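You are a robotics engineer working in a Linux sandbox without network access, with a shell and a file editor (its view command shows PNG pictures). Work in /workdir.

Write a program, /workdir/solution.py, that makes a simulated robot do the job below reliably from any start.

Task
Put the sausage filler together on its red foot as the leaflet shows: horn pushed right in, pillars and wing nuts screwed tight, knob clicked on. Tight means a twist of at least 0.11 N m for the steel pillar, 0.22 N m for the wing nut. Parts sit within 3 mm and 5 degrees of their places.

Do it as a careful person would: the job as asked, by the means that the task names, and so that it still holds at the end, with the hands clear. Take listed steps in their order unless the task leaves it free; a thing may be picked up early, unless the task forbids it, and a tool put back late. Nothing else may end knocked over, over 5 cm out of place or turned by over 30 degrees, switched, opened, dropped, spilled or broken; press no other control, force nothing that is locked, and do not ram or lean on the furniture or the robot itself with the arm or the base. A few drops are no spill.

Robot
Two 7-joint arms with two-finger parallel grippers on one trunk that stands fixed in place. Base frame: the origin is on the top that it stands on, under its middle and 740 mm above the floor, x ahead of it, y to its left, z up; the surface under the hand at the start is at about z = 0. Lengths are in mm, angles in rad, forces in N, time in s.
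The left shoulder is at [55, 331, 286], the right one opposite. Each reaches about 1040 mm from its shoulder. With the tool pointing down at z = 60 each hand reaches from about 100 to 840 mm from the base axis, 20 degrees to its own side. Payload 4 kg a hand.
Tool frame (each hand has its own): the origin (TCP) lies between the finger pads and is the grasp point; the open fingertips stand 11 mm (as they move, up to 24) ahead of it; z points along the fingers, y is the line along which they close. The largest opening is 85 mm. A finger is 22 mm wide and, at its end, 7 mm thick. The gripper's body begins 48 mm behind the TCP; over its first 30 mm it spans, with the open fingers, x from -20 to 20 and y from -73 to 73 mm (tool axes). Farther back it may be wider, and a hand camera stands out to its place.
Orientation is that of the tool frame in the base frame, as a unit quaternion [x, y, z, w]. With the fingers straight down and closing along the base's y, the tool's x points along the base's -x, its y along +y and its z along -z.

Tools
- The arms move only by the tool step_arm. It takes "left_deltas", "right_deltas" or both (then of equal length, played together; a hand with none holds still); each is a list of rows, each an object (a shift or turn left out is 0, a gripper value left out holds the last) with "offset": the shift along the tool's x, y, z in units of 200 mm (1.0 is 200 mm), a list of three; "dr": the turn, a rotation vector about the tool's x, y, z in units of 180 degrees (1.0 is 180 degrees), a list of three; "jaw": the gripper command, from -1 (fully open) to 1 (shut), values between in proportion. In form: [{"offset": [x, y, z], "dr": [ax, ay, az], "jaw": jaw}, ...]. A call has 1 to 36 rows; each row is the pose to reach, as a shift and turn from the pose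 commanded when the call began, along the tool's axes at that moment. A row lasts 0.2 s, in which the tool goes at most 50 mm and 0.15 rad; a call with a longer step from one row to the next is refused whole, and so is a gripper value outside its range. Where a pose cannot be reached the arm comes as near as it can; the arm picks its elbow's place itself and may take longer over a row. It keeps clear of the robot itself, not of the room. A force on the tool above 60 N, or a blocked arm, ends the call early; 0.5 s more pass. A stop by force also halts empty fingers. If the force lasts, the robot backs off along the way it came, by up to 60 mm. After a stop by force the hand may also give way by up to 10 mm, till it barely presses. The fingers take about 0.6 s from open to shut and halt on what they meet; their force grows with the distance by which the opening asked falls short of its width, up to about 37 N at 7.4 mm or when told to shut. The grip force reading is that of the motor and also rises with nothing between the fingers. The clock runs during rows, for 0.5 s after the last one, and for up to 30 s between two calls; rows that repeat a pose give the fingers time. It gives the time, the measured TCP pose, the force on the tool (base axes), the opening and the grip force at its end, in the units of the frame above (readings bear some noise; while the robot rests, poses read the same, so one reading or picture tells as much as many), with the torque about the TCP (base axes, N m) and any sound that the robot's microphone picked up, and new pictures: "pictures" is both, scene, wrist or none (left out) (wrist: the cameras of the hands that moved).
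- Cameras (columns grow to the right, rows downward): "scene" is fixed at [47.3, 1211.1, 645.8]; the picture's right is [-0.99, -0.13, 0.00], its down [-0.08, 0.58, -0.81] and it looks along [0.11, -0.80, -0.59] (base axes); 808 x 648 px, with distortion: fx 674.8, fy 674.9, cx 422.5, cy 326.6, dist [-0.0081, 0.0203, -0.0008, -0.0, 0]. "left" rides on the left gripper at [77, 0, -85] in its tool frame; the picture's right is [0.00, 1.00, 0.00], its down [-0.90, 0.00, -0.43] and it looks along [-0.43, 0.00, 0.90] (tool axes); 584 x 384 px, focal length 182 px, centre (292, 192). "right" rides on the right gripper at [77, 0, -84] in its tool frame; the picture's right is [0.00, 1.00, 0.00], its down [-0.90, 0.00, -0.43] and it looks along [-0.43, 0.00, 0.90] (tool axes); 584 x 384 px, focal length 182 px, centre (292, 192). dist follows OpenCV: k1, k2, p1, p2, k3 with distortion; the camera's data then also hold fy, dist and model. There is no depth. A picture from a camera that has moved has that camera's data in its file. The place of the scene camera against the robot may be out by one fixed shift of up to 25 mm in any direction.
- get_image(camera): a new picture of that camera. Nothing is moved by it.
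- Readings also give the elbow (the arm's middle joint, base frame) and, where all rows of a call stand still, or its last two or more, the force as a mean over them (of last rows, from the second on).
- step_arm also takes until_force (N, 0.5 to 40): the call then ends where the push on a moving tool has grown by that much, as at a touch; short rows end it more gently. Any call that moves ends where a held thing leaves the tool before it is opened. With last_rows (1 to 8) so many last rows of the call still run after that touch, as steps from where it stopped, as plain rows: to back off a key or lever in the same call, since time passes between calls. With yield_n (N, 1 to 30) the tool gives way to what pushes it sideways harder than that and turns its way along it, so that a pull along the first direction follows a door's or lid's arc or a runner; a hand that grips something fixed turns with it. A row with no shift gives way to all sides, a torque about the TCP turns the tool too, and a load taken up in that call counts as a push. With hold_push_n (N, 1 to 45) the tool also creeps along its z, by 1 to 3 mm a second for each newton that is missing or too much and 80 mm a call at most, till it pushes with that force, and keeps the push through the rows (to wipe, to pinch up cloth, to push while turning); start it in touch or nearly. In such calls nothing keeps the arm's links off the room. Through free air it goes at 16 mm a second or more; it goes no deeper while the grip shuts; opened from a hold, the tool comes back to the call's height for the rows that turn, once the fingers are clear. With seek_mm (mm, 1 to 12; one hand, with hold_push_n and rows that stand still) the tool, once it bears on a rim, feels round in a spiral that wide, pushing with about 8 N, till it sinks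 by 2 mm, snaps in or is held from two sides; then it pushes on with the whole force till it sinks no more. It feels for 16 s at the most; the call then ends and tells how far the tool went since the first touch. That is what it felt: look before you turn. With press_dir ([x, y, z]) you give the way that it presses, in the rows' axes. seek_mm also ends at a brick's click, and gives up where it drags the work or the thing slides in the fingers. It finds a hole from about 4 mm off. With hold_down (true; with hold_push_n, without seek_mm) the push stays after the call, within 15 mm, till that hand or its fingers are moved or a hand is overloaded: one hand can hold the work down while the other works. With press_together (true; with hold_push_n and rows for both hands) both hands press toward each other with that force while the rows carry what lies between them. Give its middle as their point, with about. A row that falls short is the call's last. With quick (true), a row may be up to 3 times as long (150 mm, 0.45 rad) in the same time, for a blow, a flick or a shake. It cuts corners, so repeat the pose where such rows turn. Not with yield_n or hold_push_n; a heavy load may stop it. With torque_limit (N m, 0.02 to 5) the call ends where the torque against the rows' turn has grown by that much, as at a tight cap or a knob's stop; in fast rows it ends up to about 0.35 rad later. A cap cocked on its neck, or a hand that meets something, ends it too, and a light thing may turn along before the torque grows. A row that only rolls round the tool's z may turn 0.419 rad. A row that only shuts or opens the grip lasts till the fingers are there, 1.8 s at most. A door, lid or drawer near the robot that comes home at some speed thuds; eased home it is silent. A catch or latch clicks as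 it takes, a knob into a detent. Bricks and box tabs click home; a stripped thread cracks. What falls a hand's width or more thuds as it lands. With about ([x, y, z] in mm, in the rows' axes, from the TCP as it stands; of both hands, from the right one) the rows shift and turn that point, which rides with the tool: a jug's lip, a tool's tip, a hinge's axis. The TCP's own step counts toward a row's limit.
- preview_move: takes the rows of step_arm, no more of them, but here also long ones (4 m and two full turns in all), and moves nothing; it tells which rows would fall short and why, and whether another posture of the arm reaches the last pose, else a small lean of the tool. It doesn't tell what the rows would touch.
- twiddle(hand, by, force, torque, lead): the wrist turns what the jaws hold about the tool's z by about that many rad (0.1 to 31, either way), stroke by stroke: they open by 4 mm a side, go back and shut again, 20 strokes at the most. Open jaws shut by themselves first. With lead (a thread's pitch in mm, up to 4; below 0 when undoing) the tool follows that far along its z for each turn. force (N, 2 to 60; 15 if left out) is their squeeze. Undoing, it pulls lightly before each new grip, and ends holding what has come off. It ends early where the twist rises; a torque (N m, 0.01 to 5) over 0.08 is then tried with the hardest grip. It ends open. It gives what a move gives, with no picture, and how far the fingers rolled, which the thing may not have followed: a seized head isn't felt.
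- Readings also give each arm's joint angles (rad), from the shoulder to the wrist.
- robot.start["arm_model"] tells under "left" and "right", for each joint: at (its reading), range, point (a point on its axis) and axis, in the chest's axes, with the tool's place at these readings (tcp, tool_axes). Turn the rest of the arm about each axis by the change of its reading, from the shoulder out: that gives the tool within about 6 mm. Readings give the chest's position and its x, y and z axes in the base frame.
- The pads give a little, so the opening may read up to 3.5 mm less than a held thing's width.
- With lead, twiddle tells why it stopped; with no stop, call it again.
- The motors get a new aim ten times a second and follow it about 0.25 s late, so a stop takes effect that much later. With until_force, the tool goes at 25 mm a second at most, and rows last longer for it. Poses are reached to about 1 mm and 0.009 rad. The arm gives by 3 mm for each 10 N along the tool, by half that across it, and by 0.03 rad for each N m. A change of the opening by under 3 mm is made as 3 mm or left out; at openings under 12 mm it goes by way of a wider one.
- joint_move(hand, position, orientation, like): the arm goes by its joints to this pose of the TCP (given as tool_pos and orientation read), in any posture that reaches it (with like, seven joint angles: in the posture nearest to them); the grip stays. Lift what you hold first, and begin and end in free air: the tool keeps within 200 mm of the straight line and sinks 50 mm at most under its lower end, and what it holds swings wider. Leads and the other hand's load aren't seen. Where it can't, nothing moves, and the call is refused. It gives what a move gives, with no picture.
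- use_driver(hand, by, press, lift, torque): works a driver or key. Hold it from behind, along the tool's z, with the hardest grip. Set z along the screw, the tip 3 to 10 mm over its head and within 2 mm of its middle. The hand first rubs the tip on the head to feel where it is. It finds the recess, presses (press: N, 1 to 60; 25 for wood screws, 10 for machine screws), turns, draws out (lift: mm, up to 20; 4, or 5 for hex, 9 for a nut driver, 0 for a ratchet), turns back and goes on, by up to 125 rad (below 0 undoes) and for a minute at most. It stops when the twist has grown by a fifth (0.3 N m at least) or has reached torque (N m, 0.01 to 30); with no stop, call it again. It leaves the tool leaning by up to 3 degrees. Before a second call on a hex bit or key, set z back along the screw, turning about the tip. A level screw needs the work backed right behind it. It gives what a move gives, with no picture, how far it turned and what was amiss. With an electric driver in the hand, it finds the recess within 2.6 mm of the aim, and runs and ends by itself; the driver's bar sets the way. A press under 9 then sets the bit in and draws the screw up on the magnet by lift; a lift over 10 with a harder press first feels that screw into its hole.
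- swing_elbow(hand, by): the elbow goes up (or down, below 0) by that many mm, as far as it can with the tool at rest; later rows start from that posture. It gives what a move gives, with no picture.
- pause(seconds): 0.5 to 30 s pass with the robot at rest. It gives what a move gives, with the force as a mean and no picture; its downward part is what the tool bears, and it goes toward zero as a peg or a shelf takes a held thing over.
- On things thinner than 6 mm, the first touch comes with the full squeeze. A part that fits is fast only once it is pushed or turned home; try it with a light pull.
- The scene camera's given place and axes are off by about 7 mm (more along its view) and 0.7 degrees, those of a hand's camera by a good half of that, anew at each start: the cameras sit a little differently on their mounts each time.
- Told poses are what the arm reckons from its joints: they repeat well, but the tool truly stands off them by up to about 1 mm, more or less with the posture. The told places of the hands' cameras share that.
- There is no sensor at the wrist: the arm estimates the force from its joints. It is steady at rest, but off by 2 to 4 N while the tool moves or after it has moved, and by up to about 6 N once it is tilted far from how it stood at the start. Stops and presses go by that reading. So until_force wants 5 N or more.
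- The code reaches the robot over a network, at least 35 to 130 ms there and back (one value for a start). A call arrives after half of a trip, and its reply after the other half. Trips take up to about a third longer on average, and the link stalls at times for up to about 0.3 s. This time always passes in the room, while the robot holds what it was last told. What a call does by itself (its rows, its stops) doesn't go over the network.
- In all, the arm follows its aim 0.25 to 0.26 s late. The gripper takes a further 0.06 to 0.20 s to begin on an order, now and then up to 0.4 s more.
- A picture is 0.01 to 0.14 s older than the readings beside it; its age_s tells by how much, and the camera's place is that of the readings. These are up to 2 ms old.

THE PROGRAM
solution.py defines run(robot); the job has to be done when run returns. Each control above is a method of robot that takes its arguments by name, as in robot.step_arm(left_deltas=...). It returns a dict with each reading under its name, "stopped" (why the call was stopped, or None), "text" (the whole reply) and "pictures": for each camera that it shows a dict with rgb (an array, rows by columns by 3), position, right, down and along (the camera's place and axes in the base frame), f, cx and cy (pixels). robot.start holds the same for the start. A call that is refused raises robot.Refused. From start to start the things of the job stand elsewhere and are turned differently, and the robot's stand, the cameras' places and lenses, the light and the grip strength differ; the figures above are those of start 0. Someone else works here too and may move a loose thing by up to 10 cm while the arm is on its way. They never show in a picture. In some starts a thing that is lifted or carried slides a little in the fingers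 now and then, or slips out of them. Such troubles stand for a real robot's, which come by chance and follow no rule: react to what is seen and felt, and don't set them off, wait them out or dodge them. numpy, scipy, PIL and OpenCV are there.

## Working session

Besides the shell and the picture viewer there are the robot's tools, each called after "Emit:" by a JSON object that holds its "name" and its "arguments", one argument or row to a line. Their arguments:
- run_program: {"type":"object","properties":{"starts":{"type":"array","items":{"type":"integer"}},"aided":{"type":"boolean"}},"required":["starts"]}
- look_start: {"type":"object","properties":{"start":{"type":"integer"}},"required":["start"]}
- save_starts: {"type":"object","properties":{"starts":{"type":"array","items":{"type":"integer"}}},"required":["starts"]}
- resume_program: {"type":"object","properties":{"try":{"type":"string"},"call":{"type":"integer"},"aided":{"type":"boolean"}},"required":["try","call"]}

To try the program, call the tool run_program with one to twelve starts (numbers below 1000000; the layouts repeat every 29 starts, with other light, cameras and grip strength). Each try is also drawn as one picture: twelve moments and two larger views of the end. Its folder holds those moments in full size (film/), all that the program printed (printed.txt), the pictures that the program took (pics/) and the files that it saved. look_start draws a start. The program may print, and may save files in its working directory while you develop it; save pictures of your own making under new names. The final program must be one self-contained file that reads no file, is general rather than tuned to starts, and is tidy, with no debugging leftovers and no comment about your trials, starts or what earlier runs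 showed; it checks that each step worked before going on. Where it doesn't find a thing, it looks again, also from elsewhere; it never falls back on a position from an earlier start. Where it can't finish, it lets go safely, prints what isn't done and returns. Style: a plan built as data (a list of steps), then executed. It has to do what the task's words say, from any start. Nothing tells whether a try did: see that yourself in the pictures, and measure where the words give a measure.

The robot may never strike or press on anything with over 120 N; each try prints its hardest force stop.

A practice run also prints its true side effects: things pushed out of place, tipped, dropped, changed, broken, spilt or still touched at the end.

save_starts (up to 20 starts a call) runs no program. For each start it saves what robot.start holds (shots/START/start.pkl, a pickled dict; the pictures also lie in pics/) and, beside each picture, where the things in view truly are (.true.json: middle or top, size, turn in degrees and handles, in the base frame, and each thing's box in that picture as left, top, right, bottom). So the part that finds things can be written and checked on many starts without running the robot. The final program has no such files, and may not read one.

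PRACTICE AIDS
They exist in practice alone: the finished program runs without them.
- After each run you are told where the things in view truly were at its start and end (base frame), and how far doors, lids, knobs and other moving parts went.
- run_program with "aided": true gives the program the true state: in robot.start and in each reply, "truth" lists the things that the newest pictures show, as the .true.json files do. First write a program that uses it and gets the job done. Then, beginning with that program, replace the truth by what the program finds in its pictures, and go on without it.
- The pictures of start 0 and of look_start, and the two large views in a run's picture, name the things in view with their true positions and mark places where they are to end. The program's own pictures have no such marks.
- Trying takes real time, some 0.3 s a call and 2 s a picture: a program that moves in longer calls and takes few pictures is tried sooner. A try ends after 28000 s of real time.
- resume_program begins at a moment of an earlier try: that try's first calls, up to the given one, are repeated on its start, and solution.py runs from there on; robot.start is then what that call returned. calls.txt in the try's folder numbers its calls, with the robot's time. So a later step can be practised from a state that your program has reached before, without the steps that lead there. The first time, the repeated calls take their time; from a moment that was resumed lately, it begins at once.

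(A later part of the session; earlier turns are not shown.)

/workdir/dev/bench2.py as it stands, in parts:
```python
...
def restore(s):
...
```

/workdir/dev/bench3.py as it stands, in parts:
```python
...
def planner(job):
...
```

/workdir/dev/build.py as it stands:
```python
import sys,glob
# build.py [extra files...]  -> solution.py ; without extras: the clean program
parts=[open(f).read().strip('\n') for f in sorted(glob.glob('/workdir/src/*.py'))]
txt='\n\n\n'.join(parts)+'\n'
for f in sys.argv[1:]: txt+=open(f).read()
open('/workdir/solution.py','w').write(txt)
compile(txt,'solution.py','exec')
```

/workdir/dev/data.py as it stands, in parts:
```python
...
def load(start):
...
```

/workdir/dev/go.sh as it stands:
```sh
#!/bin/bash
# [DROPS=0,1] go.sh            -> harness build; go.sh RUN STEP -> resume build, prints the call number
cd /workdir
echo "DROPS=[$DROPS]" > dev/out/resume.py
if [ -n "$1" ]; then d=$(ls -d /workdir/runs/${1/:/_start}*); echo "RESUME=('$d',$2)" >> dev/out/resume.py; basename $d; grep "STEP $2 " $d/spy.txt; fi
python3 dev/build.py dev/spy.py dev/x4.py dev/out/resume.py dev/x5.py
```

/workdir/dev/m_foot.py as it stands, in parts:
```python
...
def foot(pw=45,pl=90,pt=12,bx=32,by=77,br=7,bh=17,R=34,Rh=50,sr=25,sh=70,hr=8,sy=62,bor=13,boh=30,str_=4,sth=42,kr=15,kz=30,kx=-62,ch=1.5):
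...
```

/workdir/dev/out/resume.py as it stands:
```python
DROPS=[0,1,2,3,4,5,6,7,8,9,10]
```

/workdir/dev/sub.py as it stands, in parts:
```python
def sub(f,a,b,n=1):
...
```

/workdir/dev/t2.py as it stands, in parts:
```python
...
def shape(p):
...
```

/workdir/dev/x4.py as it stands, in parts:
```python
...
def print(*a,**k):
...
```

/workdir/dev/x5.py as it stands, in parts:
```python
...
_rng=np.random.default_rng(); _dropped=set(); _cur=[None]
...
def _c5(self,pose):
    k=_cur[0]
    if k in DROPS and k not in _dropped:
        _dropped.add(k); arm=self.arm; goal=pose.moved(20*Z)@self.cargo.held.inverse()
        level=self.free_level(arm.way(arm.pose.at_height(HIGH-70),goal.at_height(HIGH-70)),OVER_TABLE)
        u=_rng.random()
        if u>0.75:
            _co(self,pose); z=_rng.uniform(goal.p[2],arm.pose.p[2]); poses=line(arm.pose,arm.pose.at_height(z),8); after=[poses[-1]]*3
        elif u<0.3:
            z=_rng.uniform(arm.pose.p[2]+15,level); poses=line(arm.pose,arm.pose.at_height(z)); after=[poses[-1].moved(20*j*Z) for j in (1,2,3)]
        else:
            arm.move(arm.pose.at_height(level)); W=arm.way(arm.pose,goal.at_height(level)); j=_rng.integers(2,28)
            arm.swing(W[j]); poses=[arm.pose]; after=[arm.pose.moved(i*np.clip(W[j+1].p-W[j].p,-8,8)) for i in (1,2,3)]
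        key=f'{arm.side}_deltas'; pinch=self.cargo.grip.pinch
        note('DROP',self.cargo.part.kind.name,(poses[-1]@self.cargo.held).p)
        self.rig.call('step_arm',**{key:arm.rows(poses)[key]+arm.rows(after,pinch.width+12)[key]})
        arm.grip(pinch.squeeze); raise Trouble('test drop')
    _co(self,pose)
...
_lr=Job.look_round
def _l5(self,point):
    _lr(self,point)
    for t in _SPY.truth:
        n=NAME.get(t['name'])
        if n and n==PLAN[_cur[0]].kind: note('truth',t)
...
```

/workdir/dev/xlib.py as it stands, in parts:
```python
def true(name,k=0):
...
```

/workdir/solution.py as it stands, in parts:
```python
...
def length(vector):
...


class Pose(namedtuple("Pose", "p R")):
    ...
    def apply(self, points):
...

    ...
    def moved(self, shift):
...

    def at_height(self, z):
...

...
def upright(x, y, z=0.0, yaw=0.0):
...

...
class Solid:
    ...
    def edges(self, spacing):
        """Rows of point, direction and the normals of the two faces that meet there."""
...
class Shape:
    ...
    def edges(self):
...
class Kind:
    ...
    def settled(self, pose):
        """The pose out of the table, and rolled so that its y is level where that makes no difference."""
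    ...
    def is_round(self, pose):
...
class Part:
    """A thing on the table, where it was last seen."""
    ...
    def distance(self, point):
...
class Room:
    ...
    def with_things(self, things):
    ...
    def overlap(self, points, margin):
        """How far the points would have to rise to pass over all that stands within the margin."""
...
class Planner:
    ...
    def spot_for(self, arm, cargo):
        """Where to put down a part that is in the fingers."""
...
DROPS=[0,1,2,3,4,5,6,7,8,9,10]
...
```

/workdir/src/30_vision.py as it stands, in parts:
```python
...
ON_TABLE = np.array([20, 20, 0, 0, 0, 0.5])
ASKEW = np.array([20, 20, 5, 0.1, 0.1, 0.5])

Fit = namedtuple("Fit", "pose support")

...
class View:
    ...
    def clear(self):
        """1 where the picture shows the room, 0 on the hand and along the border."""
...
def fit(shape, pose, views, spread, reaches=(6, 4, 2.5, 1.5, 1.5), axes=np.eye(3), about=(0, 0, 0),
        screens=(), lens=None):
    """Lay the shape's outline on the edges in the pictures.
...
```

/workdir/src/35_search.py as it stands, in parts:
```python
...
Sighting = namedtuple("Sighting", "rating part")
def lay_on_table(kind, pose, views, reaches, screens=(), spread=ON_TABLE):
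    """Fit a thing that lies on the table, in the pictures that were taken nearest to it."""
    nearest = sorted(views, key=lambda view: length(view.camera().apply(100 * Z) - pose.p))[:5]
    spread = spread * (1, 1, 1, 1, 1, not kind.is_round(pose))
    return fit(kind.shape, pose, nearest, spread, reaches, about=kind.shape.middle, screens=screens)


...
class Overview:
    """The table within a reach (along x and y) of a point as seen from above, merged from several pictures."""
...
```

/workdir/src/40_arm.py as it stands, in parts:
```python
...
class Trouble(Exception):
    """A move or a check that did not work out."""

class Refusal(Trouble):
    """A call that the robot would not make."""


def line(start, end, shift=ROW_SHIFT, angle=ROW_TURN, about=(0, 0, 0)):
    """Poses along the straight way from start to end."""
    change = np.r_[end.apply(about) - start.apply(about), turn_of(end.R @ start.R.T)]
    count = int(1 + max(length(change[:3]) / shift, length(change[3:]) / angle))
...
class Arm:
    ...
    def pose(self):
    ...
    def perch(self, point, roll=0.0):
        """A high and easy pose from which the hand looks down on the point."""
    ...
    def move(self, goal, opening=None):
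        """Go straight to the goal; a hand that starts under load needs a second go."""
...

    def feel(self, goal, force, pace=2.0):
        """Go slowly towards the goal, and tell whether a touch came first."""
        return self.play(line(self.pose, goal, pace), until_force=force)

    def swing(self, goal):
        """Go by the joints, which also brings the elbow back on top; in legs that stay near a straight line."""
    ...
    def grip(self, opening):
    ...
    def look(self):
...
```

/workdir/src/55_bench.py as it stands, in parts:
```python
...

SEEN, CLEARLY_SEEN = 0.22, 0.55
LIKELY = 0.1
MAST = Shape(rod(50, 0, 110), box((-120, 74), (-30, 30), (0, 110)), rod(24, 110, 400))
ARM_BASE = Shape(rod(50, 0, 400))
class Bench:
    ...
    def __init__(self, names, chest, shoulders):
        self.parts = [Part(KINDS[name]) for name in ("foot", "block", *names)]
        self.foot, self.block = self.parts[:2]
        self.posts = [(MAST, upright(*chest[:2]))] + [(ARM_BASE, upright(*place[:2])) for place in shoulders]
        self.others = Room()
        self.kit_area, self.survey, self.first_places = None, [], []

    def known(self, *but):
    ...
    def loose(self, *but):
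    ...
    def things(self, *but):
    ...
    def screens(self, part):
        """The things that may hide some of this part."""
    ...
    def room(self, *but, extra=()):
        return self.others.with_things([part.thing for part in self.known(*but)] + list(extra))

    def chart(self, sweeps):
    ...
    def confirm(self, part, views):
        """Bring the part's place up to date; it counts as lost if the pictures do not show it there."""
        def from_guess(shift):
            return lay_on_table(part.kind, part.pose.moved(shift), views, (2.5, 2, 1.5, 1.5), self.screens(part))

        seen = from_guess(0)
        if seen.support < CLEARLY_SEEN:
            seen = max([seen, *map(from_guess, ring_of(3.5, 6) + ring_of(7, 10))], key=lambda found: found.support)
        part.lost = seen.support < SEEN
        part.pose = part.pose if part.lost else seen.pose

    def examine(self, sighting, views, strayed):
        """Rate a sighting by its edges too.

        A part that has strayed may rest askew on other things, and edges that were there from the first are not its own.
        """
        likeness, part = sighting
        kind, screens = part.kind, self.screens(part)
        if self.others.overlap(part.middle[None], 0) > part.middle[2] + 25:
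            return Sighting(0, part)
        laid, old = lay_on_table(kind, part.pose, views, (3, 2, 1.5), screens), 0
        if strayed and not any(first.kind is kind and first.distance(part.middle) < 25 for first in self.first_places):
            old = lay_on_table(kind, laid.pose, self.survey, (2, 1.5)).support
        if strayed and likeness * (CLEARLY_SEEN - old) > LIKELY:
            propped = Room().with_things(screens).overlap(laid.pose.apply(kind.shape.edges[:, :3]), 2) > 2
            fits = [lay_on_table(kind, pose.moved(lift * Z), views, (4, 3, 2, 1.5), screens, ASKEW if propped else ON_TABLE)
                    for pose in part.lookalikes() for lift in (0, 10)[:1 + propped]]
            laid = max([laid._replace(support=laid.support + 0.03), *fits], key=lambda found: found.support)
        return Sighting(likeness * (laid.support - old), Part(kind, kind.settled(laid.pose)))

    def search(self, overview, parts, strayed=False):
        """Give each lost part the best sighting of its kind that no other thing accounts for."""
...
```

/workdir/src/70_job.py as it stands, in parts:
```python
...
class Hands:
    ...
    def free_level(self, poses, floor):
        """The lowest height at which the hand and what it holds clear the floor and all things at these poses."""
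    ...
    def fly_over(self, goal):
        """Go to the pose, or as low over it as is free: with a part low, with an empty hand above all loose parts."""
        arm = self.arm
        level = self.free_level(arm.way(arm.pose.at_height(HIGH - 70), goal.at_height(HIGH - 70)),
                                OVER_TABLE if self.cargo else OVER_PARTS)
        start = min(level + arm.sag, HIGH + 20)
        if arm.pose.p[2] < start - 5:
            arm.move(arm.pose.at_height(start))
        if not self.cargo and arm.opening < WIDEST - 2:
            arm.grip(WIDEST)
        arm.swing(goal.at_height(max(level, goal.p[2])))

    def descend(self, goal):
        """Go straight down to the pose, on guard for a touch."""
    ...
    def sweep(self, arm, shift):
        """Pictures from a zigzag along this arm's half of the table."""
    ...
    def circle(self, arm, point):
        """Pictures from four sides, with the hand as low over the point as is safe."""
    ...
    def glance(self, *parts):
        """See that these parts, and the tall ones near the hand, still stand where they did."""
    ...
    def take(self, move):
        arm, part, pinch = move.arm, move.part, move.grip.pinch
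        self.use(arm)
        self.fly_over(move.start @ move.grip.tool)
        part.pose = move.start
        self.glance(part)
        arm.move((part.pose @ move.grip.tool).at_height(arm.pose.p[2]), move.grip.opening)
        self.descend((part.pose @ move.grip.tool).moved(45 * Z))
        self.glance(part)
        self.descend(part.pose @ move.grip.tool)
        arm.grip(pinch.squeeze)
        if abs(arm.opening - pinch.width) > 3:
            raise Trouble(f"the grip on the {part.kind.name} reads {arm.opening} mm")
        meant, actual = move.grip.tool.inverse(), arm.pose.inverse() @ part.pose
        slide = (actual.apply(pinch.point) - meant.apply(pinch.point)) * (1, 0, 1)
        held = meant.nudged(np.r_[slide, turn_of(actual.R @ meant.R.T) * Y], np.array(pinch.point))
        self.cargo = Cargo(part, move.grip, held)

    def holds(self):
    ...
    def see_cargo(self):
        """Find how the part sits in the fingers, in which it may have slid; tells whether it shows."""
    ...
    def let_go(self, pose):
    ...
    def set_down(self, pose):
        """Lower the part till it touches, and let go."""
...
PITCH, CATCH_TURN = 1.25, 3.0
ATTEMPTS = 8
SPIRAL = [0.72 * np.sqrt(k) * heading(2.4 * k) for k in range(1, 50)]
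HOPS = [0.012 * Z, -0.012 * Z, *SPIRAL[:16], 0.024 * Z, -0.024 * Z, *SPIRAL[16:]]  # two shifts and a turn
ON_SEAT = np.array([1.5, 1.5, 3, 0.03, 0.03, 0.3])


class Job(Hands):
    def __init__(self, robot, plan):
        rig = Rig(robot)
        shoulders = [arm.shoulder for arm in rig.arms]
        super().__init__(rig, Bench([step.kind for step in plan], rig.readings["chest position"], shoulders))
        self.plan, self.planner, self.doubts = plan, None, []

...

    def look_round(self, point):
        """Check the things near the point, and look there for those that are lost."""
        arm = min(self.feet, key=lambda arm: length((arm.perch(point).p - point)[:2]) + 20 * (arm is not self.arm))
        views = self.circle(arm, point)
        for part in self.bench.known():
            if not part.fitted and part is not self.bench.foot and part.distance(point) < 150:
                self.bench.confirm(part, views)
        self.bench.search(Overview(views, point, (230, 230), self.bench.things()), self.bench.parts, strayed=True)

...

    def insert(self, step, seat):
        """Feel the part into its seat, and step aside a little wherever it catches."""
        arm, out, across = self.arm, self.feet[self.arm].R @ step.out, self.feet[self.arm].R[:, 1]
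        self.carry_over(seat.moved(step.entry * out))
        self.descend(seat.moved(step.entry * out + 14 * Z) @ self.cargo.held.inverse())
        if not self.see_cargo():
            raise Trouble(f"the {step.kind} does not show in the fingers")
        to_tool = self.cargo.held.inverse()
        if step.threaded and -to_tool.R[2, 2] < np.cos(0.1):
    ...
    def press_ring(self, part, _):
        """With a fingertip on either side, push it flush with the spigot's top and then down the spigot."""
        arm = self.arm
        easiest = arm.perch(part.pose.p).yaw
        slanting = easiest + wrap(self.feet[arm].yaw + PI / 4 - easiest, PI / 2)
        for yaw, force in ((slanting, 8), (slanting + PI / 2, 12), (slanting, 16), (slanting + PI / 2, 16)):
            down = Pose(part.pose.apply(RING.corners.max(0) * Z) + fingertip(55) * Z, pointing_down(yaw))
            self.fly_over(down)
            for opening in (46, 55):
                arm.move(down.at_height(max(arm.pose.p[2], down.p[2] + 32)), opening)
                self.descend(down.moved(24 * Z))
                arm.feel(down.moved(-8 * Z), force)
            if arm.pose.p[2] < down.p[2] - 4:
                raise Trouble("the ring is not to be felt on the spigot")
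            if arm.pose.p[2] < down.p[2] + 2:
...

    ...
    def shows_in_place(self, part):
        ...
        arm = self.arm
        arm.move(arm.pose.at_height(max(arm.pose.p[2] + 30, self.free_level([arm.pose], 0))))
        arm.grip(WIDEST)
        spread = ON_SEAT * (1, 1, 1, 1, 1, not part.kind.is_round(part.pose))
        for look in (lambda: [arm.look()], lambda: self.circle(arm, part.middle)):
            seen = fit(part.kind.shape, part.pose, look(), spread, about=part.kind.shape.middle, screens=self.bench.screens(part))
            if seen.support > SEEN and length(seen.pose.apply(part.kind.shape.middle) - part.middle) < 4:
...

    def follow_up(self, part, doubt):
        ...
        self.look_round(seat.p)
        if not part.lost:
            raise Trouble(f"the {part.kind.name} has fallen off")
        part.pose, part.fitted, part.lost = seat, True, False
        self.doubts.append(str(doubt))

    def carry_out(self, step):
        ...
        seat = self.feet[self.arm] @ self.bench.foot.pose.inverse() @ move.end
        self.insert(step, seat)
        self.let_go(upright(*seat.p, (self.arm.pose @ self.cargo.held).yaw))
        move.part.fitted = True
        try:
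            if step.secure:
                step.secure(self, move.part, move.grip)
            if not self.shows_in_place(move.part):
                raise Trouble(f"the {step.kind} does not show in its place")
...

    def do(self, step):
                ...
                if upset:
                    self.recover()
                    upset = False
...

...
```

```bash
cd /workdir; cat > dev/p.py <<'EOF'
from sub import sub
# --- arm: rising
sub('src/40_arm.py','''class Refusal(Trouble):
    """A call that the robot would not make."""
''','''class Refusal(Trouble):
    """A call that the robot would not make."""


class Absence(Trouble):
    """A part that is felt not to be on its seat."""
''')
sub('src/40_arm.py','''    def feel(self, goal''','''    def rise(self, height):
        """Go straight up, and on by the joints if the posture that the arm has come into does not allow that."""
        goal = self.pose.at_height(height)
        try:
            self.move(goal)
        except Trouble:
            if "out of reach" not in self.rig.readings["text"]:
                raise
            self.swing(goal)

    def feel(self, goal''')
sub('src/70_job.py','arm.move(arm.pose.at_height(start))','arm.rise(start)')
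sub('src/70_job.py','arm.move(arm.pose.at_height(max(arm.pose.p[2] + 30, self.free_level([arm.pose], 0))))','arm.rise(max(arm.pose.p[2] + 30, self.free_level([arm.pose], 0)))')
# --- bench
sub('src/55_bench.py','LIKELY = 0.1\n','LIKELY = 0.12\n')
sub('src/55_bench.py','SEEN, CLEARLY_SEEN = 0.22, 0.55','SEEN, FAIRLY_SEEN, CLEARLY_SEEN = 0.22, 0.38, 0.55')
sub('src/55_bench.py','self.kit_area, self.survey, self.first_places = None, [], []','self.kit_area, self.survey, self.first_places, self.letdowns = None, [], [], []')
sub('src/55_bench.py','''        return self.others.with_things([part.thing for part in self.known(*but)] + list(extra))
''','''        """The room that is taken up, also by lost parts that may still be where they were."""
        return self.others.with_things([part.thing for part in self.parts if part.pose and part not in but] + list(extra))

    def landing(self, part, pose):
        """The part's pose when it has fallen straight down from this one."""
        points = pose.apply(part.kind.shape.edges[:, :3])
        return pose.moved(np.clip(self.room(part).overlap(points, 12), -points[:, 2].min(), 0) * Z)

    def give_up(self, part):
        """Count the part as lost, and put less trust in further sightings of it at this place."""
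        part.lost = True
        self.letdowns.append(Part(part.kind, part.pose))
''')
sub('src/55_bench.py','''        part.lost = seen.support < SEEN
        part.pose = part.pose if part.lost else seen.pose
''','''        if seen.support < SEEN:
            self.give_up(part)
        else:
            part.pose = seen.pose

    def seek_on_seat(self, part, seat, entry, views):
        """See whether a part that was lost over its seat has come down on it, right in or not."""
        guesses = [upright(*seat.p + height * Z, part.pose.yaw) for height in range(0, entry - 4, 5)]
        seen = max((lay_on_table(part.kind, pose, views, (3, 2, 1.5), self.screens(part), ON_SEAT) for pose in guesses),
                   key=lambda found: found.support)
        if seen.support > FAIRLY_SEEN:
            part.pose, part.lost = seen.pose, False
''')
sub('src/55_bench.py','''        return Sighting(likeness * (laid.support - old), Part(kind, kind.settled(laid.pose)))
''','''        found = Part(kind, kind.settled(laid.pose))
        trust = 0.7 ** sum(other.kind is kind and other.distance(found.middle) < 20
                           and abs(other.pose.R[2] @ found.pose.R[2]) > 0.9 for other in self.letdowns)
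        return Sighting(trust * likeness * (laid.support - old), found)
''')
sub('src/30_vision.py','ASKEW = np.array([20, 20, 5, 0.1, 0.1, 0.5])\n','ASKEW = np.array([20, 20, 5, 0.1, 0.1, 0.5])\nON_SEAT = np.array([1.5, 1.5, 3, 0.03, 0.03, 0.3])\n')
sub('src/70_job.py','ON_SEAT = np.array([1.5, 1.5, 3, 0.03, 0.03, 0.3])\n','')
sub('src/70_job.py','ATTEMPTS = 8','ATTEMPTS = 12')
# --- take
sub('src/70_job.py','''        self.descend((part.pose @ move.grip.tool).moved(45 * Z))
        self.glance(part)
        self.descend(part.pose @ move.grip.tool)
        arm.grip(pinch.squeeze)
        if abs(arm.opening - pinch.width) > 3:
            raise Trouble(f"the grip on the {part.kind.name} reads {arm.opening} mm")
''','''        self.descend((part.pose @ move.grip.tool).moved(45 * Z))
        self.glance(part)
        try:
            self.descend(part.pose @ move.grip.tool)
            arm.grip(pinch.squeeze)
            if abs(arm.opening - pinch.width) > 3:
                raise Trouble(f"the grip on the {part.kind.name} reads {arm.opening} mm")
        except Trouble:
            self.bench.give_up(part)
            raise
''')
# --- recover / find
s=open('/workdir/src/70_job.py').read()
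a=s.index('    def look_round(self, point):'); b=s.index('    def insert(self, step, seat):')
s=s[:a]+'''    def look_round(self, point, step=None):
        """Check the things near the point, and look for those that are lost there and on the step's seat."""
        arm = min(self.feet, key=lambda arm: length((arm.perch(point).p - point)[:2]) + 20 * (arm is not self.arm))
        bench, views = self.bench, self.circle(arm, point)
        for part in bench.parts[1:]:
            if step and part.lost and part.pose and part.kind.name == step.kind and step.out is Z:
                seat = self.feet[arm] @ step.seat
                if part.distance(seat.p) < 30:
                    bench.seek_on_seat(part, seat, step.entry, views)
            elif not part.lost and not part.fitted and part.distance(point) < 150:
                bench.confirm(part, views)
        bench.search(Overview(views, point, (230, 230), bench.things()), bench.parts, strayed=True)

    def recover(self, step):
        """After trouble: put down what the hand holds, and look where things have gone."""
        place, dropped = self.arm.pose.p, self.cargo and not self.holds()
        if dropped:
            self.cargo.part.lost = True
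            self.let_go(self.bench.landing(self.cargo.part, self.arm.pose @ self.cargo.held))
        elif self.cargo:
            self.see_cargo()
            self.set_down(self.planner.spot_for(self.arm, self.cargo))
        else:
            self.arm.grip(max(self.arm.opening, min(self.arm.opening + 12, 40)))
        self.look_round(place, step if dropped and not step.drop else None)
        for part in self.bench.parts:
            if part.lost and part.pose and part.distance(place) > 100:
                self.look_round(part.middle)
            part.pose = None if part.lost else part.pose

    def find(self, name):
        """Sweep the table anew for parts that have gone missing; there has to be a loose one of this kind."""
        bench = self.bench

        def at_hand():
            return any(part.kind.name == name for part in bench.loose())

        for shift in (-40, 40):
            if not at_hand() or any(part.lost and part not in self.missing for part in bench.parts[2:]):
                views = sum((self.sweep(arm, shift) for arm in self.feet), [])
                overview = Overview(views, (300, bench.foot.pose.p[1]), (360, 700), bench.things())
                bench.search(overview, bench.parts, strayed=True)
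        self.missing = [part for part in bench.parts if part.lost]
        if not at_hand():
            bench.letdowns.clear()
            raise Trouble(f"no loose {name} is to be seen")

'''+s[b:]
open('/workdir/src/70_job.py','w').write(s)
sub('src/70_job.py','self.plan, self.planner, self.doubts = plan, None, []','self.plan, self.planner, self.missing, self.doubts = plan, None, [], []')
sub('src/70_job.py','self.recover()','self.recover(step)')
sub('src/70_job.py','raise Trouble("the ring is not to be felt on the spigot")','raise Absence("the ring is not to be felt on the spigot")')
sub('src/70_job.py','''        if not part.lost:
            raise Trouble(f"the {part.kind.name} has fallen off")
''','''        if not part.lost or isinstance(doubt, Absence):
            raise doubt
''')
sub('src/70_job.py','''        self.insert(step, seat)
        self.let_go(''','''        try:
            self.insert(step, seat)
        except Trouble:
            fell_on_seat = not self.holds() and length(((self.arm.pose @ self.cargo.held).p - seat.p)[:2]) < 15
            if not (step.drop and fell_on_seat):
                raise
        self.let_go(''')
sub('src/70_job.py','''        spread = ON_SEAT * (1, 1, 1, 1, 1, not part.kind.is_round(part.pose))
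''','')
sub('src/70_job.py','''seen = fit(part.kind.shape, part.pose, look(), spread, about=part.kind.shape.middle, screens=self.bench.screens(part))''','''seen = lay_on_table(part.kind, part.pose, look(), (6, 4, 2.5, 1.5, 1.5), self.bench.screens(part), ON_SEAT)''')
sub('src/35_search.py','lay_on_table','locate',0)
sub('src/35_search.py','"""Fit a thing that lies on the table, in the pictures that were taken nearest to it."""','"""Fit a thing that is at rest, in the pictures that were taken nearest to it."""')
sub('src/55_bench.py','lay_on_table','locate',0)
sub('src/70_job.py','lay_on_table','locate',0)
# harness
sub('dev/x5.py','z=_rng.uniform(goal.p[2],arm.pose.p[2]); poses=line(arm.pose,arm.pose.at_height(z),8)','z=arm.pose.p[2]-_rng.random()*max(0,arm.pose.p[2]-goal.p[2]+18); poses=line(arm.pose,arm.pose.at_height(z),8)')
sub('dev/x5.py','z=_rng.uniform(arm.pose.p[2]+15,level);','z=arm.pose.p[2]+15+_rng.random()*max(0,level-arm.pose.p[2]-15);')
sub('dev/x5.py','''def _l5(self,point):
    _lr(self,point)
    for t in _SPY.truth:''','''def _l5(self,point,*a):
    _lr(self,point,*a)
    for t in _SPY.truth or []:''')
sub('dev/x5.py','u=_rng.random()','u=_rng.random() if DROP_U is None else DROP_U')
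sub('dev/go.sh','echo "DROPS=[$DROPS]" >','echo "DROPS=[$DROPS]; DROP_U=${U:-None}" >')
EOF
python3 dev/p.py && python3 dev/build.py && python3 -m pyflakes solution.py 2>/dev/null | head; grep -n lay_on_table dev/*.py | head
```

```text
dev/det2.py:20:                sup=lay_on_table(kind,g.pose,vs,()).support
dev/p.py:53:        seen = max((lay_on_table(part.kind, pose, views, (3, 2, 1.5), self.screens(part), ON_SEAT) for pose in guesses),
dev/p.py:155:sub('src/70_job.py','''seen = fit(part.kind.shape, part.pose, look(), spread, about=part.kind.shape.middle, screens=self.bench.screens(part))''','''seen = lay_on_table(part.kind, part.pose, look(), (6, 4, 2.5, 1.5, 1.5), self.bench.screens(part), ON_SEAT)''')
dev/p.py:156:sub('src/35_search.py','lay_on_table','locate',0)
dev/p.py:158:sub('src/55_bench.py','lay_on_table','locate',0)
dev/p.py:159:sub('src/70_job.py','lay_on_table','locate',0)
dev/t5.py:11:    f=lay_on_table(kind,q,vs,(4,3,2,1.5),b.screens(Part(kind,q))); print(flip>0,d,f.pose.apply(PILLAR.middle),round(f.support,2))
```

```bash
cd /workdir; grep -h "left the tool" runs/04*/spy.txt | sed -e 's/position.*like[^}]*}/}/' | cut -c1-330
```

```text
627 1301.0 step_arm {'left_deltas': 5} p=[381.0, 90.3, 183.6] F=[0.4, -0.1, 0.3] T=[0.07, -0.14, -0.03] w=0.0 g=27.1 q=0.63,0.36,-0.02,1.85,0.02,0.93,0.36 stopped in row 4 (left hand): the held thing left the tool; the commanded pose is now the measured one
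150 340.6 joint_move {'hand': 'left', '} p=[245.6, 52.4, 287.3] F=[-0.3, -1.3, 0.4] T=[0.26, 0.09, -0.17] w=0.0 g=34.1 q=0.93,0.09,-0.06,1.83,0.01,1.22,-1.29 heard: thud | stopped (left hand): the held thing left the tool; the commanded pose is now the measured one
191 455.6 step_arm {'left_deltas': 4} p=[278.0, 35.6, 256.4] F=[-0.9, 0.3, -0.8] T=[0.01, -0.2, -0.05] w=0.0 g=25.3 q=0.87,0.20,-0.07,1.81,0.02,1.14,1.17 stopped in row 4 (left hand): the held thing left the tool; the commanded pose is now the measured one
160 409.9 joint_move {'hand': 'left', '} p=[310.7, 434.4, 189.2] F=[-0.9, 0.4, 0.5] T=[-0.06, -0.23, -0.15] w=0.0 g=25.8 q=-0.41,0.08,-0.01,2.20,0.00,0.86,-1.44 stopped (left hand): the held thing left the tool; the commanded pose is now the measured one
7 1184.6 joint_move {'hand': 'left', '} p=[312.4, 658.5, 230.5] F=[-0.8, 0.6, -0.6] T=[-0.34, -0.1, -0.1] w=0.0 g=32.3 q=-0.91,0.54,0.00,1.43,0.01,1.47,-0.14 heard: thud | stopped (left hand): the held thing left the tool; the commanded pose is now the measured one
163 374.4 joint_move {'hand': 'left', 'like': [1.1829751566981797, 0.2859564028800089, 0.0, 1.942979117469858, 0.012473807807627996, 0.9103907255583886, 1.9540438292905284], 'position': [201.99981948864553, -9.773818395121452, 187.35743422991803], 'orientation': [0.001533544281861771, 0.9999860302395682, 0.0008038897365590723, 0
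```

```bash
cd /workdir; python3 dev/build.py
```

```text
(no output)
```

Emit:
{"name": "run_program", "arguments": {
  "starts": [91],
  "aided": false
}}

```text
start 91: the program ran to its end; ended at 1385 s after 670 calls; force stops 0; side effects: none; picture: runs/050_start91/film.png
truly, at the start (base frame, mm): orange seal ring middle [197.0, 292.0, 4.0], turned 155.0 degrees; steel barrel middle [50.0, 183.0, 45.0], turned -124.0 degrees; white piston middle [222.0, 431.0, 66.0], turned -15.0 degrees; red crossbar middle [90.0, 507.0, 7.0], turned 73.0 degrees; rubber buffer middle [339.0, 181.0, 7.0], turned 149.0 degrees; white filling horn middle [235.0, 624.0, 13.0], turned -94.0 degrees; steel pillar middle [332.0, 532.0, 88.0], turned -90.0 degrees; steel pillar middle [392.0, 531.0, 88.0], turned -90.0 degrees; wing nut middle [288.0, 681.0, 11.0], turned -130.0 degrees; wing nut middle [406.0, 701.0, 11.0], turned -167.0 degrees; wooden push knob middle [398.0, 163.0, 17.0], turned -85.0 degrees; green resistor block middle [364.0, 4.0, 11.0], turned -87.0 degrees; blue link middle [302.0, 3.0, 8.0], turned -87.0 degrees; blue link middle [357.0, -80.0, 8.0], turned -94.0 degrees; blue link middle [295.0, -77.0, 8.0], turned -89.0 degrees; white back panel middle [332.0, 825.0, 112.0], turned 90.0 degrees
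truly, at the end (base frame, mm): orange seal ring middle [310.0, 370.0, 59.0], turned 109.0 degrees; steel barrel middle [310.0, 369.0, 108.0], turned 26.0 degrees; white piston middle [310.0, 370.0, 141.0], turned -150.0 degrees; red crossbar middle [310.0, 369.0, 161.0], turned 90.0 degrees; rubber buffer middle [310.0, 370.0, 175.0], turned 141.0 degrees; white filling horn middle [221.0, 370.0, 32.0], turned -90.0 degrees; steel pillar middle [310.0, 308.0, 102.0], turned -166.0 degrees; steel pillar middle [310.0, 432.0, 102.0], turned -165.0 degrees; wing nut middle [310.0, 432.0, 178.0], turned 55.0 degrees; wing nut middle [310.0, 308.0, 178.0], turned -125.0 degrees; wooden push knob middle [310.0, 370.0, 210.0], turned -174.0 degrees; white back panel middle [332.0, 825.0, 112.0], turned 90.0 degrees; clear front panel middle [372.0, 825.0, 112.0], turned 90.0 degrees; notched end panel middle [412.0, 825.0, 112.0], turned 90.0 degrees; panel rack middle [390.0, 825.0, 21.0], turned 90.0 degrees; pillar block middle [361.0, 531.0, 13.0], turned 0.0 degrees
horn: done
pillar: done
pillar: done
ring: done
barrel: done
piston: done
crossbar: done
nut: done
nut: done
buffer: done
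knob: done
```

View /workdir/runs/050_start91/film.png

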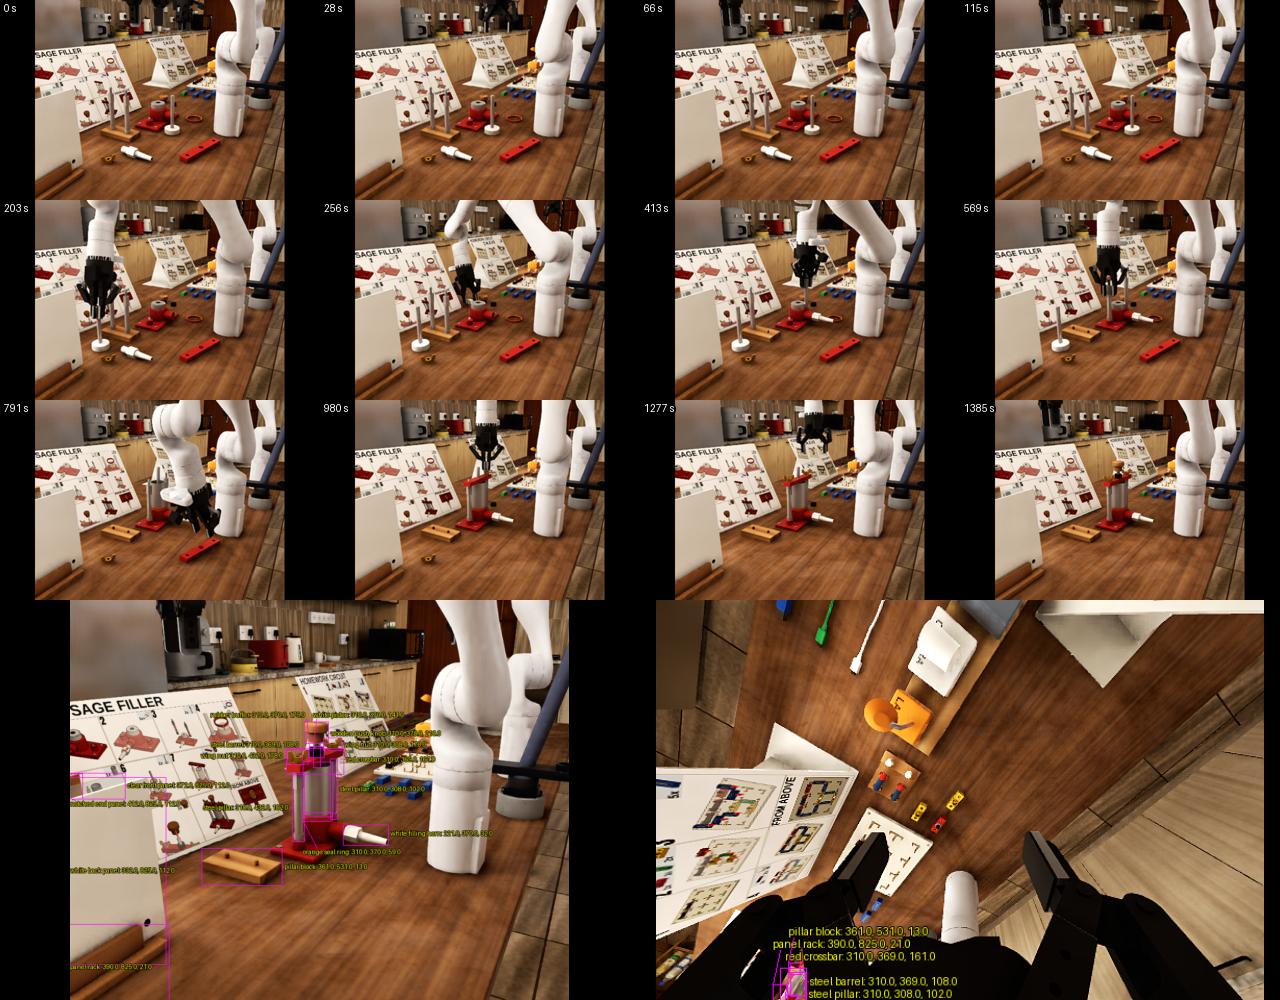

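```bash
cd /workdir; mkdir -p keep; cp solution.py keep/clean_050.py; ls runs/050_start91; dev/go.sh
```

```text
calls.txt
film
film.png
pics
printed.txt
solution.py
```

```bash
cd /workdir; python3 - <<'EOF'
import json,glob
for s in range(29):
    T={}
    for f in glob.glob(f'shots/{s}/pics/*.true.json'):
        j=json.load(open(f)); 
        for t in (j if isinstance(j,list) else j.get('things',[])): T[t['name']]=t
    f=T.get('pillar block') or T.get('red foot'); print(s, f and (f.get('centre') or f.get('middle')), end='; ')
EOF
cat > dev/sum.py <<'EOF'
import sys,glob,re
# sum.py RUN : per start, troubles + hop counts + unusual replies
for d in sorted(glob.glob(f'/workdir/runs/{int(sys.argv[1]):03d}_start*')):
    L=open(d+'/spy.txt').read(); out=[]
    for blk in L.split('=========== STEP')[1:]:
        name=blk.split()[1]; hops=0
        for ins in blk.split('# > insert')[1:]:
            ins=re.split(r'# > let_go|##',ins)[0]; hops+=len(re.findall('# feel',ins))-1
        takes=re.findall(r'# > take (\w+) (\w)\w+ tilt (\d+) fits (\w)',blk)
        out.append(name+':'+'+'.join((k+'/' if k!=name else '')+a+(t if t!='0' else '') for k,a,t,f in takes)+(f' h{hops}' if hops>1 else '')+(' circ' if '# > circle' in blk else ''))
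    print(d.split('_start')[1],'; '.join(out))
    for key in ('REFUSED','thud','crack','out of reach','force'):
        n=[l.split()[0] for l in L.split('\n') if key in l and l[:1].isdigit() and (key!='force' or re.search(r'above|overload|force stop',l))]
        if n: print('   ',key,n[:12])
EOF
python3 dev/sum.py 46
```

```text
0 None; 1 None; 2 None; 3 None; 4 None; 5 None; 6 [381.0, 217.0, 13.0]; 7 [371.0, 88.0, 13.0]; 8 None; 9 None; 10 None; 11 None; 12 [370.0, 232.0, 13.0]; 13 None; 14 None; 15 None; 16 None; 17 None; 18 None; 19 None; 20 None; 21 None; 22 None; 23 None; 24 None; 25 [365.0, 130.0, 13.0]; 26 None; 27 [372.0, -20.0, 13.0]; 28 None; 61 horn:l+l22; pillar:l h2; pillar:l+l60+l60+l circ; ring:l15+l circ; barrel:l30 h2; piston:l15; crossbar:l15; nut:l h2; nut:l h2; buffer:l h4; knob:l7
    REFUSED ['182', '210']
62 horn:piston/l15+l7+l22; pillar:l h5; pillar:l h4; ring:l22+l circ; barrel:l22; piston:l; crossbar:l22; nut:l7+l h2; nut:l22
    REFUSED ['495', '497', '499', '501', '503', '505', '507', '509', '510']
88 horn:buffer/r7+r7; pillar:l h5; pillar:l h3; ring:r15+r; barrel:r7; piston:l; crossbar:l30; nut:l h2; nut:l15+l h2; buffer:r+l h36 circ; knob:l7
```

```bash
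cd /workdir; cat > /tmp/a.py <<'EOF'
import sys; sys.path.insert(0,'/workdir/dev')
from bench2 import *
for s in STARTS:
    job,TA,top=restore(s); print(s%29,job.bench.foot.pose.p[:2].round(),end='; ')
EOF
cd dev; timeout 300 python3 /tmp/a.py
```

```text
0 [311. 470.]; 1 [199.  42.]; 2 [ 310. -131.]; 3 [311. 371.]; 4 [311. 370.]; 5 [ 310. -230.]; 6 [310.  70.]; 7 [310. -81.]; 8 [311. 370.]; 9 [310. 170.]; 10 [310. 370.]; 11 [311. 370.]; 12 [310.  70.]; 13 [ 312. -130.]; 14 [ 309. -129.]; 15 [ 310. -179.]; 16 [ 310. -230.]; 17 [311. 170.]; 18 [310. -30.]; 19 [ 310. -230.]; 20 [310. 170.]; 21 [260.  20.]; 22 [312. 469.]; 23 [ 311. -130.]; 24 [310. 170.]; 25 [311. -30.]; 26 [311. 170.]; 27 [ 310. -180.]; 
```

Emit:
{"name": "run_program", "arguments": {
  "starts": [89,92,102,103],
  "aided": true
}}

```text
start 89: the simulator could not run this start; take another

start 92: the program ran to its end; ended at 1886 s after 801 calls; force stops 0; side effects: none; picture: runs/051_start92/film.png
truly, at the start (base frame, mm): orange seal ring middle [163.0, -337.0, 4.0], turned 77.0 degrees; steel barrel middle [353.0, -378.0, 45.0], turned 4.0 degrees; white piston middle [195.0, -425.0, 66.0], turned -49.0 degrees; red crossbar middle [93.0, -117.0, 7.0], turned 143.0 degrees; white filling horn middle [269.0, 0.0, 13.0], turned -88.0 degrees; steel pillar middle [296.0, -67.0, 88.0], turned -88.0 degrees; steel pillar middle [356.0, -65.0, 88.0], turned -88.0 degrees; wing nut middle [207.0, 94.0, 11.0], turned -106.0 degrees; wing nut middle [351.0, 51.0, 11.0], turned -9.0 degrees; wooden push knob middle [447.0, -522.0, 17.0], turned 50.0 degrees; sausage filler leaflet middle [542.0, -222.0, 133.0], turned -95.0 degrees; pillar block middle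 [326.0, -66.0, 13.0], turned 2.0 degrees; green resistor block middle [364.0, -596.0, 11.0], turned -87.0 degrees; notched end panel middle [452.0, 225.0, 112.0], turned 90.0 degrees; notched end panel middle [412.0, 225.0, 112.0], turned 90.0 degrees; clear front panel middle [372.0, 225.0, 112.0], turned 90.0 degrees
truly, at the end (base frame, mm): orange seal ring middle [310.0, -230.0, 59.0], turned -119.0 degrees; steel barrel middle [311.0, -229.0, 108.0], turned 64.0 degrees; white piston middle [310.0, -230.0, 141.0], turned 86.0 degrees; red crossbar middle [310.0, -230.0, 161.0], turned -90.0 degrees; rubber buffer middle [310.0, -229.0, 175.0], turned 128.0 degrees; white filling horn middle [220.0, -230.0, 32.0], turned -90.0 degrees; steel pillar middle [310.0, -168.0, 102.0], turned 45.0 degrees; steel pillar middle [310.0, -292.0, 102.0], turned -165.0 degrees; wing nut middle [310.0, -292.0, 178.0], turned -127.0 degrees; wing nut middle [310.0, -168.0, 178.0], turned 52.0 degrees; wooden push knob middle [310.0, -230.0, 210.0], turned -40.0 degrees; biltong box leaflet middle [201.0, 615.0, 133.0], turned 90.0 degrees; blue link middle [295.0, -677.0, 8.0], turned -89.0 degrees; blue link middle [357.0, -680.0, 8.0], turned -94.0 degrees; blue link middle [235.0, -680.0, 8.0], turned -87.0 degrees; blue link middle [302.0, -597.0, 8.0], turned -87.0 degrees
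horn: done
pillar: done
pillar: done
ring: the left arm was held up at [ 198. -309.  208.]
ring: the left arm was held up at [ 199. -310.  228.]
ring: step_arm was refused: row 1 steps farther than a row can; nothing moved
ring: step_arm was refused: row 1 steps farther than a row can; nothing moved
ring: step_arm was refused: row 1 steps farther than a row can; nothing moved
ring: step_arm was refused: row 1 steps farther than a row can; nothing moved
ring: step_arm was refused: row 1 steps farther than a row can; nothing moved
ring: step_arm was refused: row 1 steps farther than a row can; nothing moved
ring: done
barrel: done
piston: done
crossbar: done
nut: done
nut: done
buffer: done
knob: done

start 102: the program ran to its end; ended at 2903 s after 1857 calls; force stops 0; side effects: none; picture: runs/051_start102/film.png
truly, at the start (base frame, mm): orange seal ring middle [177.0, -432.0, 4.0], turned -103.0 degrees; steel barrel middle [386.0, -114.0, 45.0], turned -128.0 degrees; white piston middle [297.0, -351.0, 66.0], turned -173.0 degrees; red crossbar middle [91.0, -175.0, 7.0], turned -56.0 degrees; rubber buffer middle [403.0, -298.0, 7.0], turned 57.0 degrees; white filling horn middle [299.0, 48.0, 13.0], turned -88.0 degrees; steel pillar middle [324.0, -23.0, 88.0], turned -85.0 degrees; steel pillar middle [384.0, -17.0, 88.0], turned -85.0 degrees; wing nut middle [212.0, 68.0, 11.0], turned -142.0 degrees; wing nut middle [242.0, 149.0, 11.0], turned -94.0 degrees; wooden push knob middle [401.0, -416.0, 17.0], turned -140.0 degrees; green resistor block middle [364.0, -546.0, 11.0], turned -87.0 degrees; sausage filler leaflet middle [593.0, -179.0, 133.0], turned -89.0 degrees; blue link middle [302.0, -547.0, 8.0], turned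 -87.0 degrees; blue link middle [357.0, -630.0, 8.0], turned -94.0 degrees; blue link middle [295.0, -627.0, 8.0], turned -89.0 degrees
truly, at the end (base frame, mm): orange seal ring middle [285.0, -133.0, 41.0], turned 150.0 degrees; steel barrel middle [386.0, -114.0, 45.0], turned -128.0 degrees; white piston middle [297.0, -351.0, 66.0], turned -173.0 degrees; red crossbar middle [91.0, -175.0, 7.0], turned -56.0 degrees; rubber buffer middle [403.0, -298.0, 7.0], turned 57.0 degrees; white filling horn middle [220.0, -180.0, 32.0], turned -90.0 degrees; steel pillar middle [310.0, -242.0, 102.0], turned 31.0 degrees; steel pillar middle [310.0, -118.0, 102.0], turned -166.0 degrees; wing nut middle [212.0, 68.0, 11.0], turned -142.0 degrees; wing nut middle [242.0, 149.0, 11.0], turned -94.0 degrees; wooden push knob middle [401.0, -416.0, 17.0], turned -140.0 degrees; biltong box leaflet middle [201.0, 665.0, 133.0], turned 90.0 degrees; blue link middle [295.0, -627.0, 8.0], turned -89.0 degrees; blue link middle [357.0, -630.0, 8.0], turned -94.0 degrees; blue link middle [235.0, -630.0, 8.0], turned -87.0 degrees; blue link middle [302.0, -547.0, 8.0], turned -87.0 degrees
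horn: done
pillar: done
pillar: done
ring: the ring is not to be felt on the spigot
ring: no loose ring is to be seen
ring: no loose ring is to be seen
ring: no loose ring is to be seen
ring: no loose ring is to be seen
ring: no loose ring is to be seen
ring: no loose ring is to be seen
ring: no loose ring is to be seen
ring: no loose ring is to be seen
ring: no loose ring is to be seen
ring: no loose ring is to be seen
ring: no loose ring is to be seen
Stopped, as the ring could not be fitted. Not done: ring, barrel, piston, crossbar, nut, nut, buffer, knob.

start 103: the program ran to its end; ended at 2649 s after 1287 calls; force stops 0; side effects: wj barrel on the floor; picture: runs/051_start103/film.png
truly, at the start (base frame, mm): orange seal ring middle [164.0, -448.0, 4.0], turned -4.0 degrees; steel barrel middle [184.0, -137.0, 45.0], turned -112.0 degrees; white piston middle [196.0, -216.0, 66.0], turned 89.0 degrees; red crossbar middle [197.0, -350.0, 7.0], turned -2.0 degrees; rubber buffer middle [313.0, -385.0, 7.0], turned -137.0 degrees; white filling horn middle [202.0, -41.0, 13.0], turned -67.0 degrees; steel pillar middle [319.0, -75.0, 88.0], turned -98.0 degrees; steel pillar middle [379.0, -84.0, 88.0], turned -98.0 degrees; wing nut middle [183.0, 51.0, 11.0], turned 2.0 degrees; wing nut middle [430.0, 43.0, 11.0], turned -114.0 degrees; wooden push knob middle [459.0, -495.0, 17.0], turned 149.0 degrees; sausage filler leaflet middle [569.0, -181.0, 133.0], turned -91.0 degrees; pillar block middle [349.0, -79.0, 13.0], turned -8.0 degrees; green resistor block middle [364.0, -596.0, 11.0], turned -87.0 degrees; blue link middle [302.0, -597.0, 8.0], turned -87.0 degrees; blue link middle [240.0, -595.0, 8.0], turned -94.0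 degrees
truly, at the end (base frame, mm): 
horn: done
pillar: the part slipped out of the fingers
pillar: done
pillar: done
ring: the part slipped out of the fingers
ring: done
barrel: the part slipped out of the fingers
barrel: the fingers are empty
barrel: the grip on the barrel reads 0.0 mm
barrel: no loose barrel is to be seen
barrel: the barrel is not where it was
barrel: no loose barrel is to be seen
barrel: the barrel is not where it was
barrel: the barrel is not where it was
barrel: there is no room to move the barrel
barrel: there is no room to move the barrel
barrel: there is no room to move the barrel
barrel: there is no room to move the barrel
Stopped, as the barrel could not be fitted. Not done: barrel, piston, crossbar, nut, nut, buffer, knob.
```

```bash
cd /workdir; python3 dev/sum.py 51 2>&1 | tail -12; grep -n "STEP" runs/051_start92/spy.txt | head -6; grep -n "##" runs/051_start92/spy.txt | head -14
```

```text
102 horn:r7+l; pillar:l h2; pillar:r h4; ring:l30+l circ
    thud ['238']
103 horn:piston/l7+l7; pillar:crossbar/r30+r+r h8 circ; pillar:l h3; ring:r22+l22+l circ; barrel:l+r75+r75+r75+r60 circ
    thud ['275', '352']
89 horn:buffer/l+l; pillar:l h2; pillar:l h3; ring:l7 circ; barrel:l30; piston:r; crossbar:r7; nut:r h2; nut:r h2; buffer:r+r circ
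92 horn:l+l; pillar:r h2; pillar:l h10; ring:l7+l7+l7+l7+l7+l7+l7+l15+l circ; barrel:r7; piston:r15; crossbar:l7; nut:r h2; nut:r h2; buffer:r7; knob:r h2
    REFUSED ['226', '231', '236', '251', '257', '275', '281', '298', '304', '321', '327', '344']
    out of reach ['227', '229', '230', '232', '234', '235', '237', '252', '254', '256', '276', '278']
119:   # =========== STEP 0 horn at spy call 90
195:   # =========== STEP 1 pillar at spy call 130
251:   # =========== STEP 2 pillar at spy call 162
343:   # =========== STEP 3 ring at spy call 224
676:   # =========== STEP 4 barrel at spy call 442
721:   # =========== STEP 5 piston at spy call 467
194:   ## horn: done
250:   ## pillar: done
342:   ## pillar: done
348:   ## ring: the left arm was held up at [ 198. -309.  208.]
357:   ## ring: the left arm was held up at [ 199. -310.  228.]
392:   ## ring: step_arm was refused: row 1 steps farther than a row can; nothing moved
427:   ## ring: step_arm was refused: row 1 steps farther than a row can; nothing moved
460:   ## ring: step_arm was refused: row 1 steps farther than a row can; nothing moved
494:   ## ring: step_arm was refused: row 1 steps farther than a row can; nothing moved
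527:   ## ring: step_arm was refused: row 1 steps farther than a row can; nothing moved
561:   ## ring: step_arm was refused: row 1 steps farther than a row can; nothing moved
675:   ## ring: done
720:   ## barrel: done
764:   ## piston: done
```

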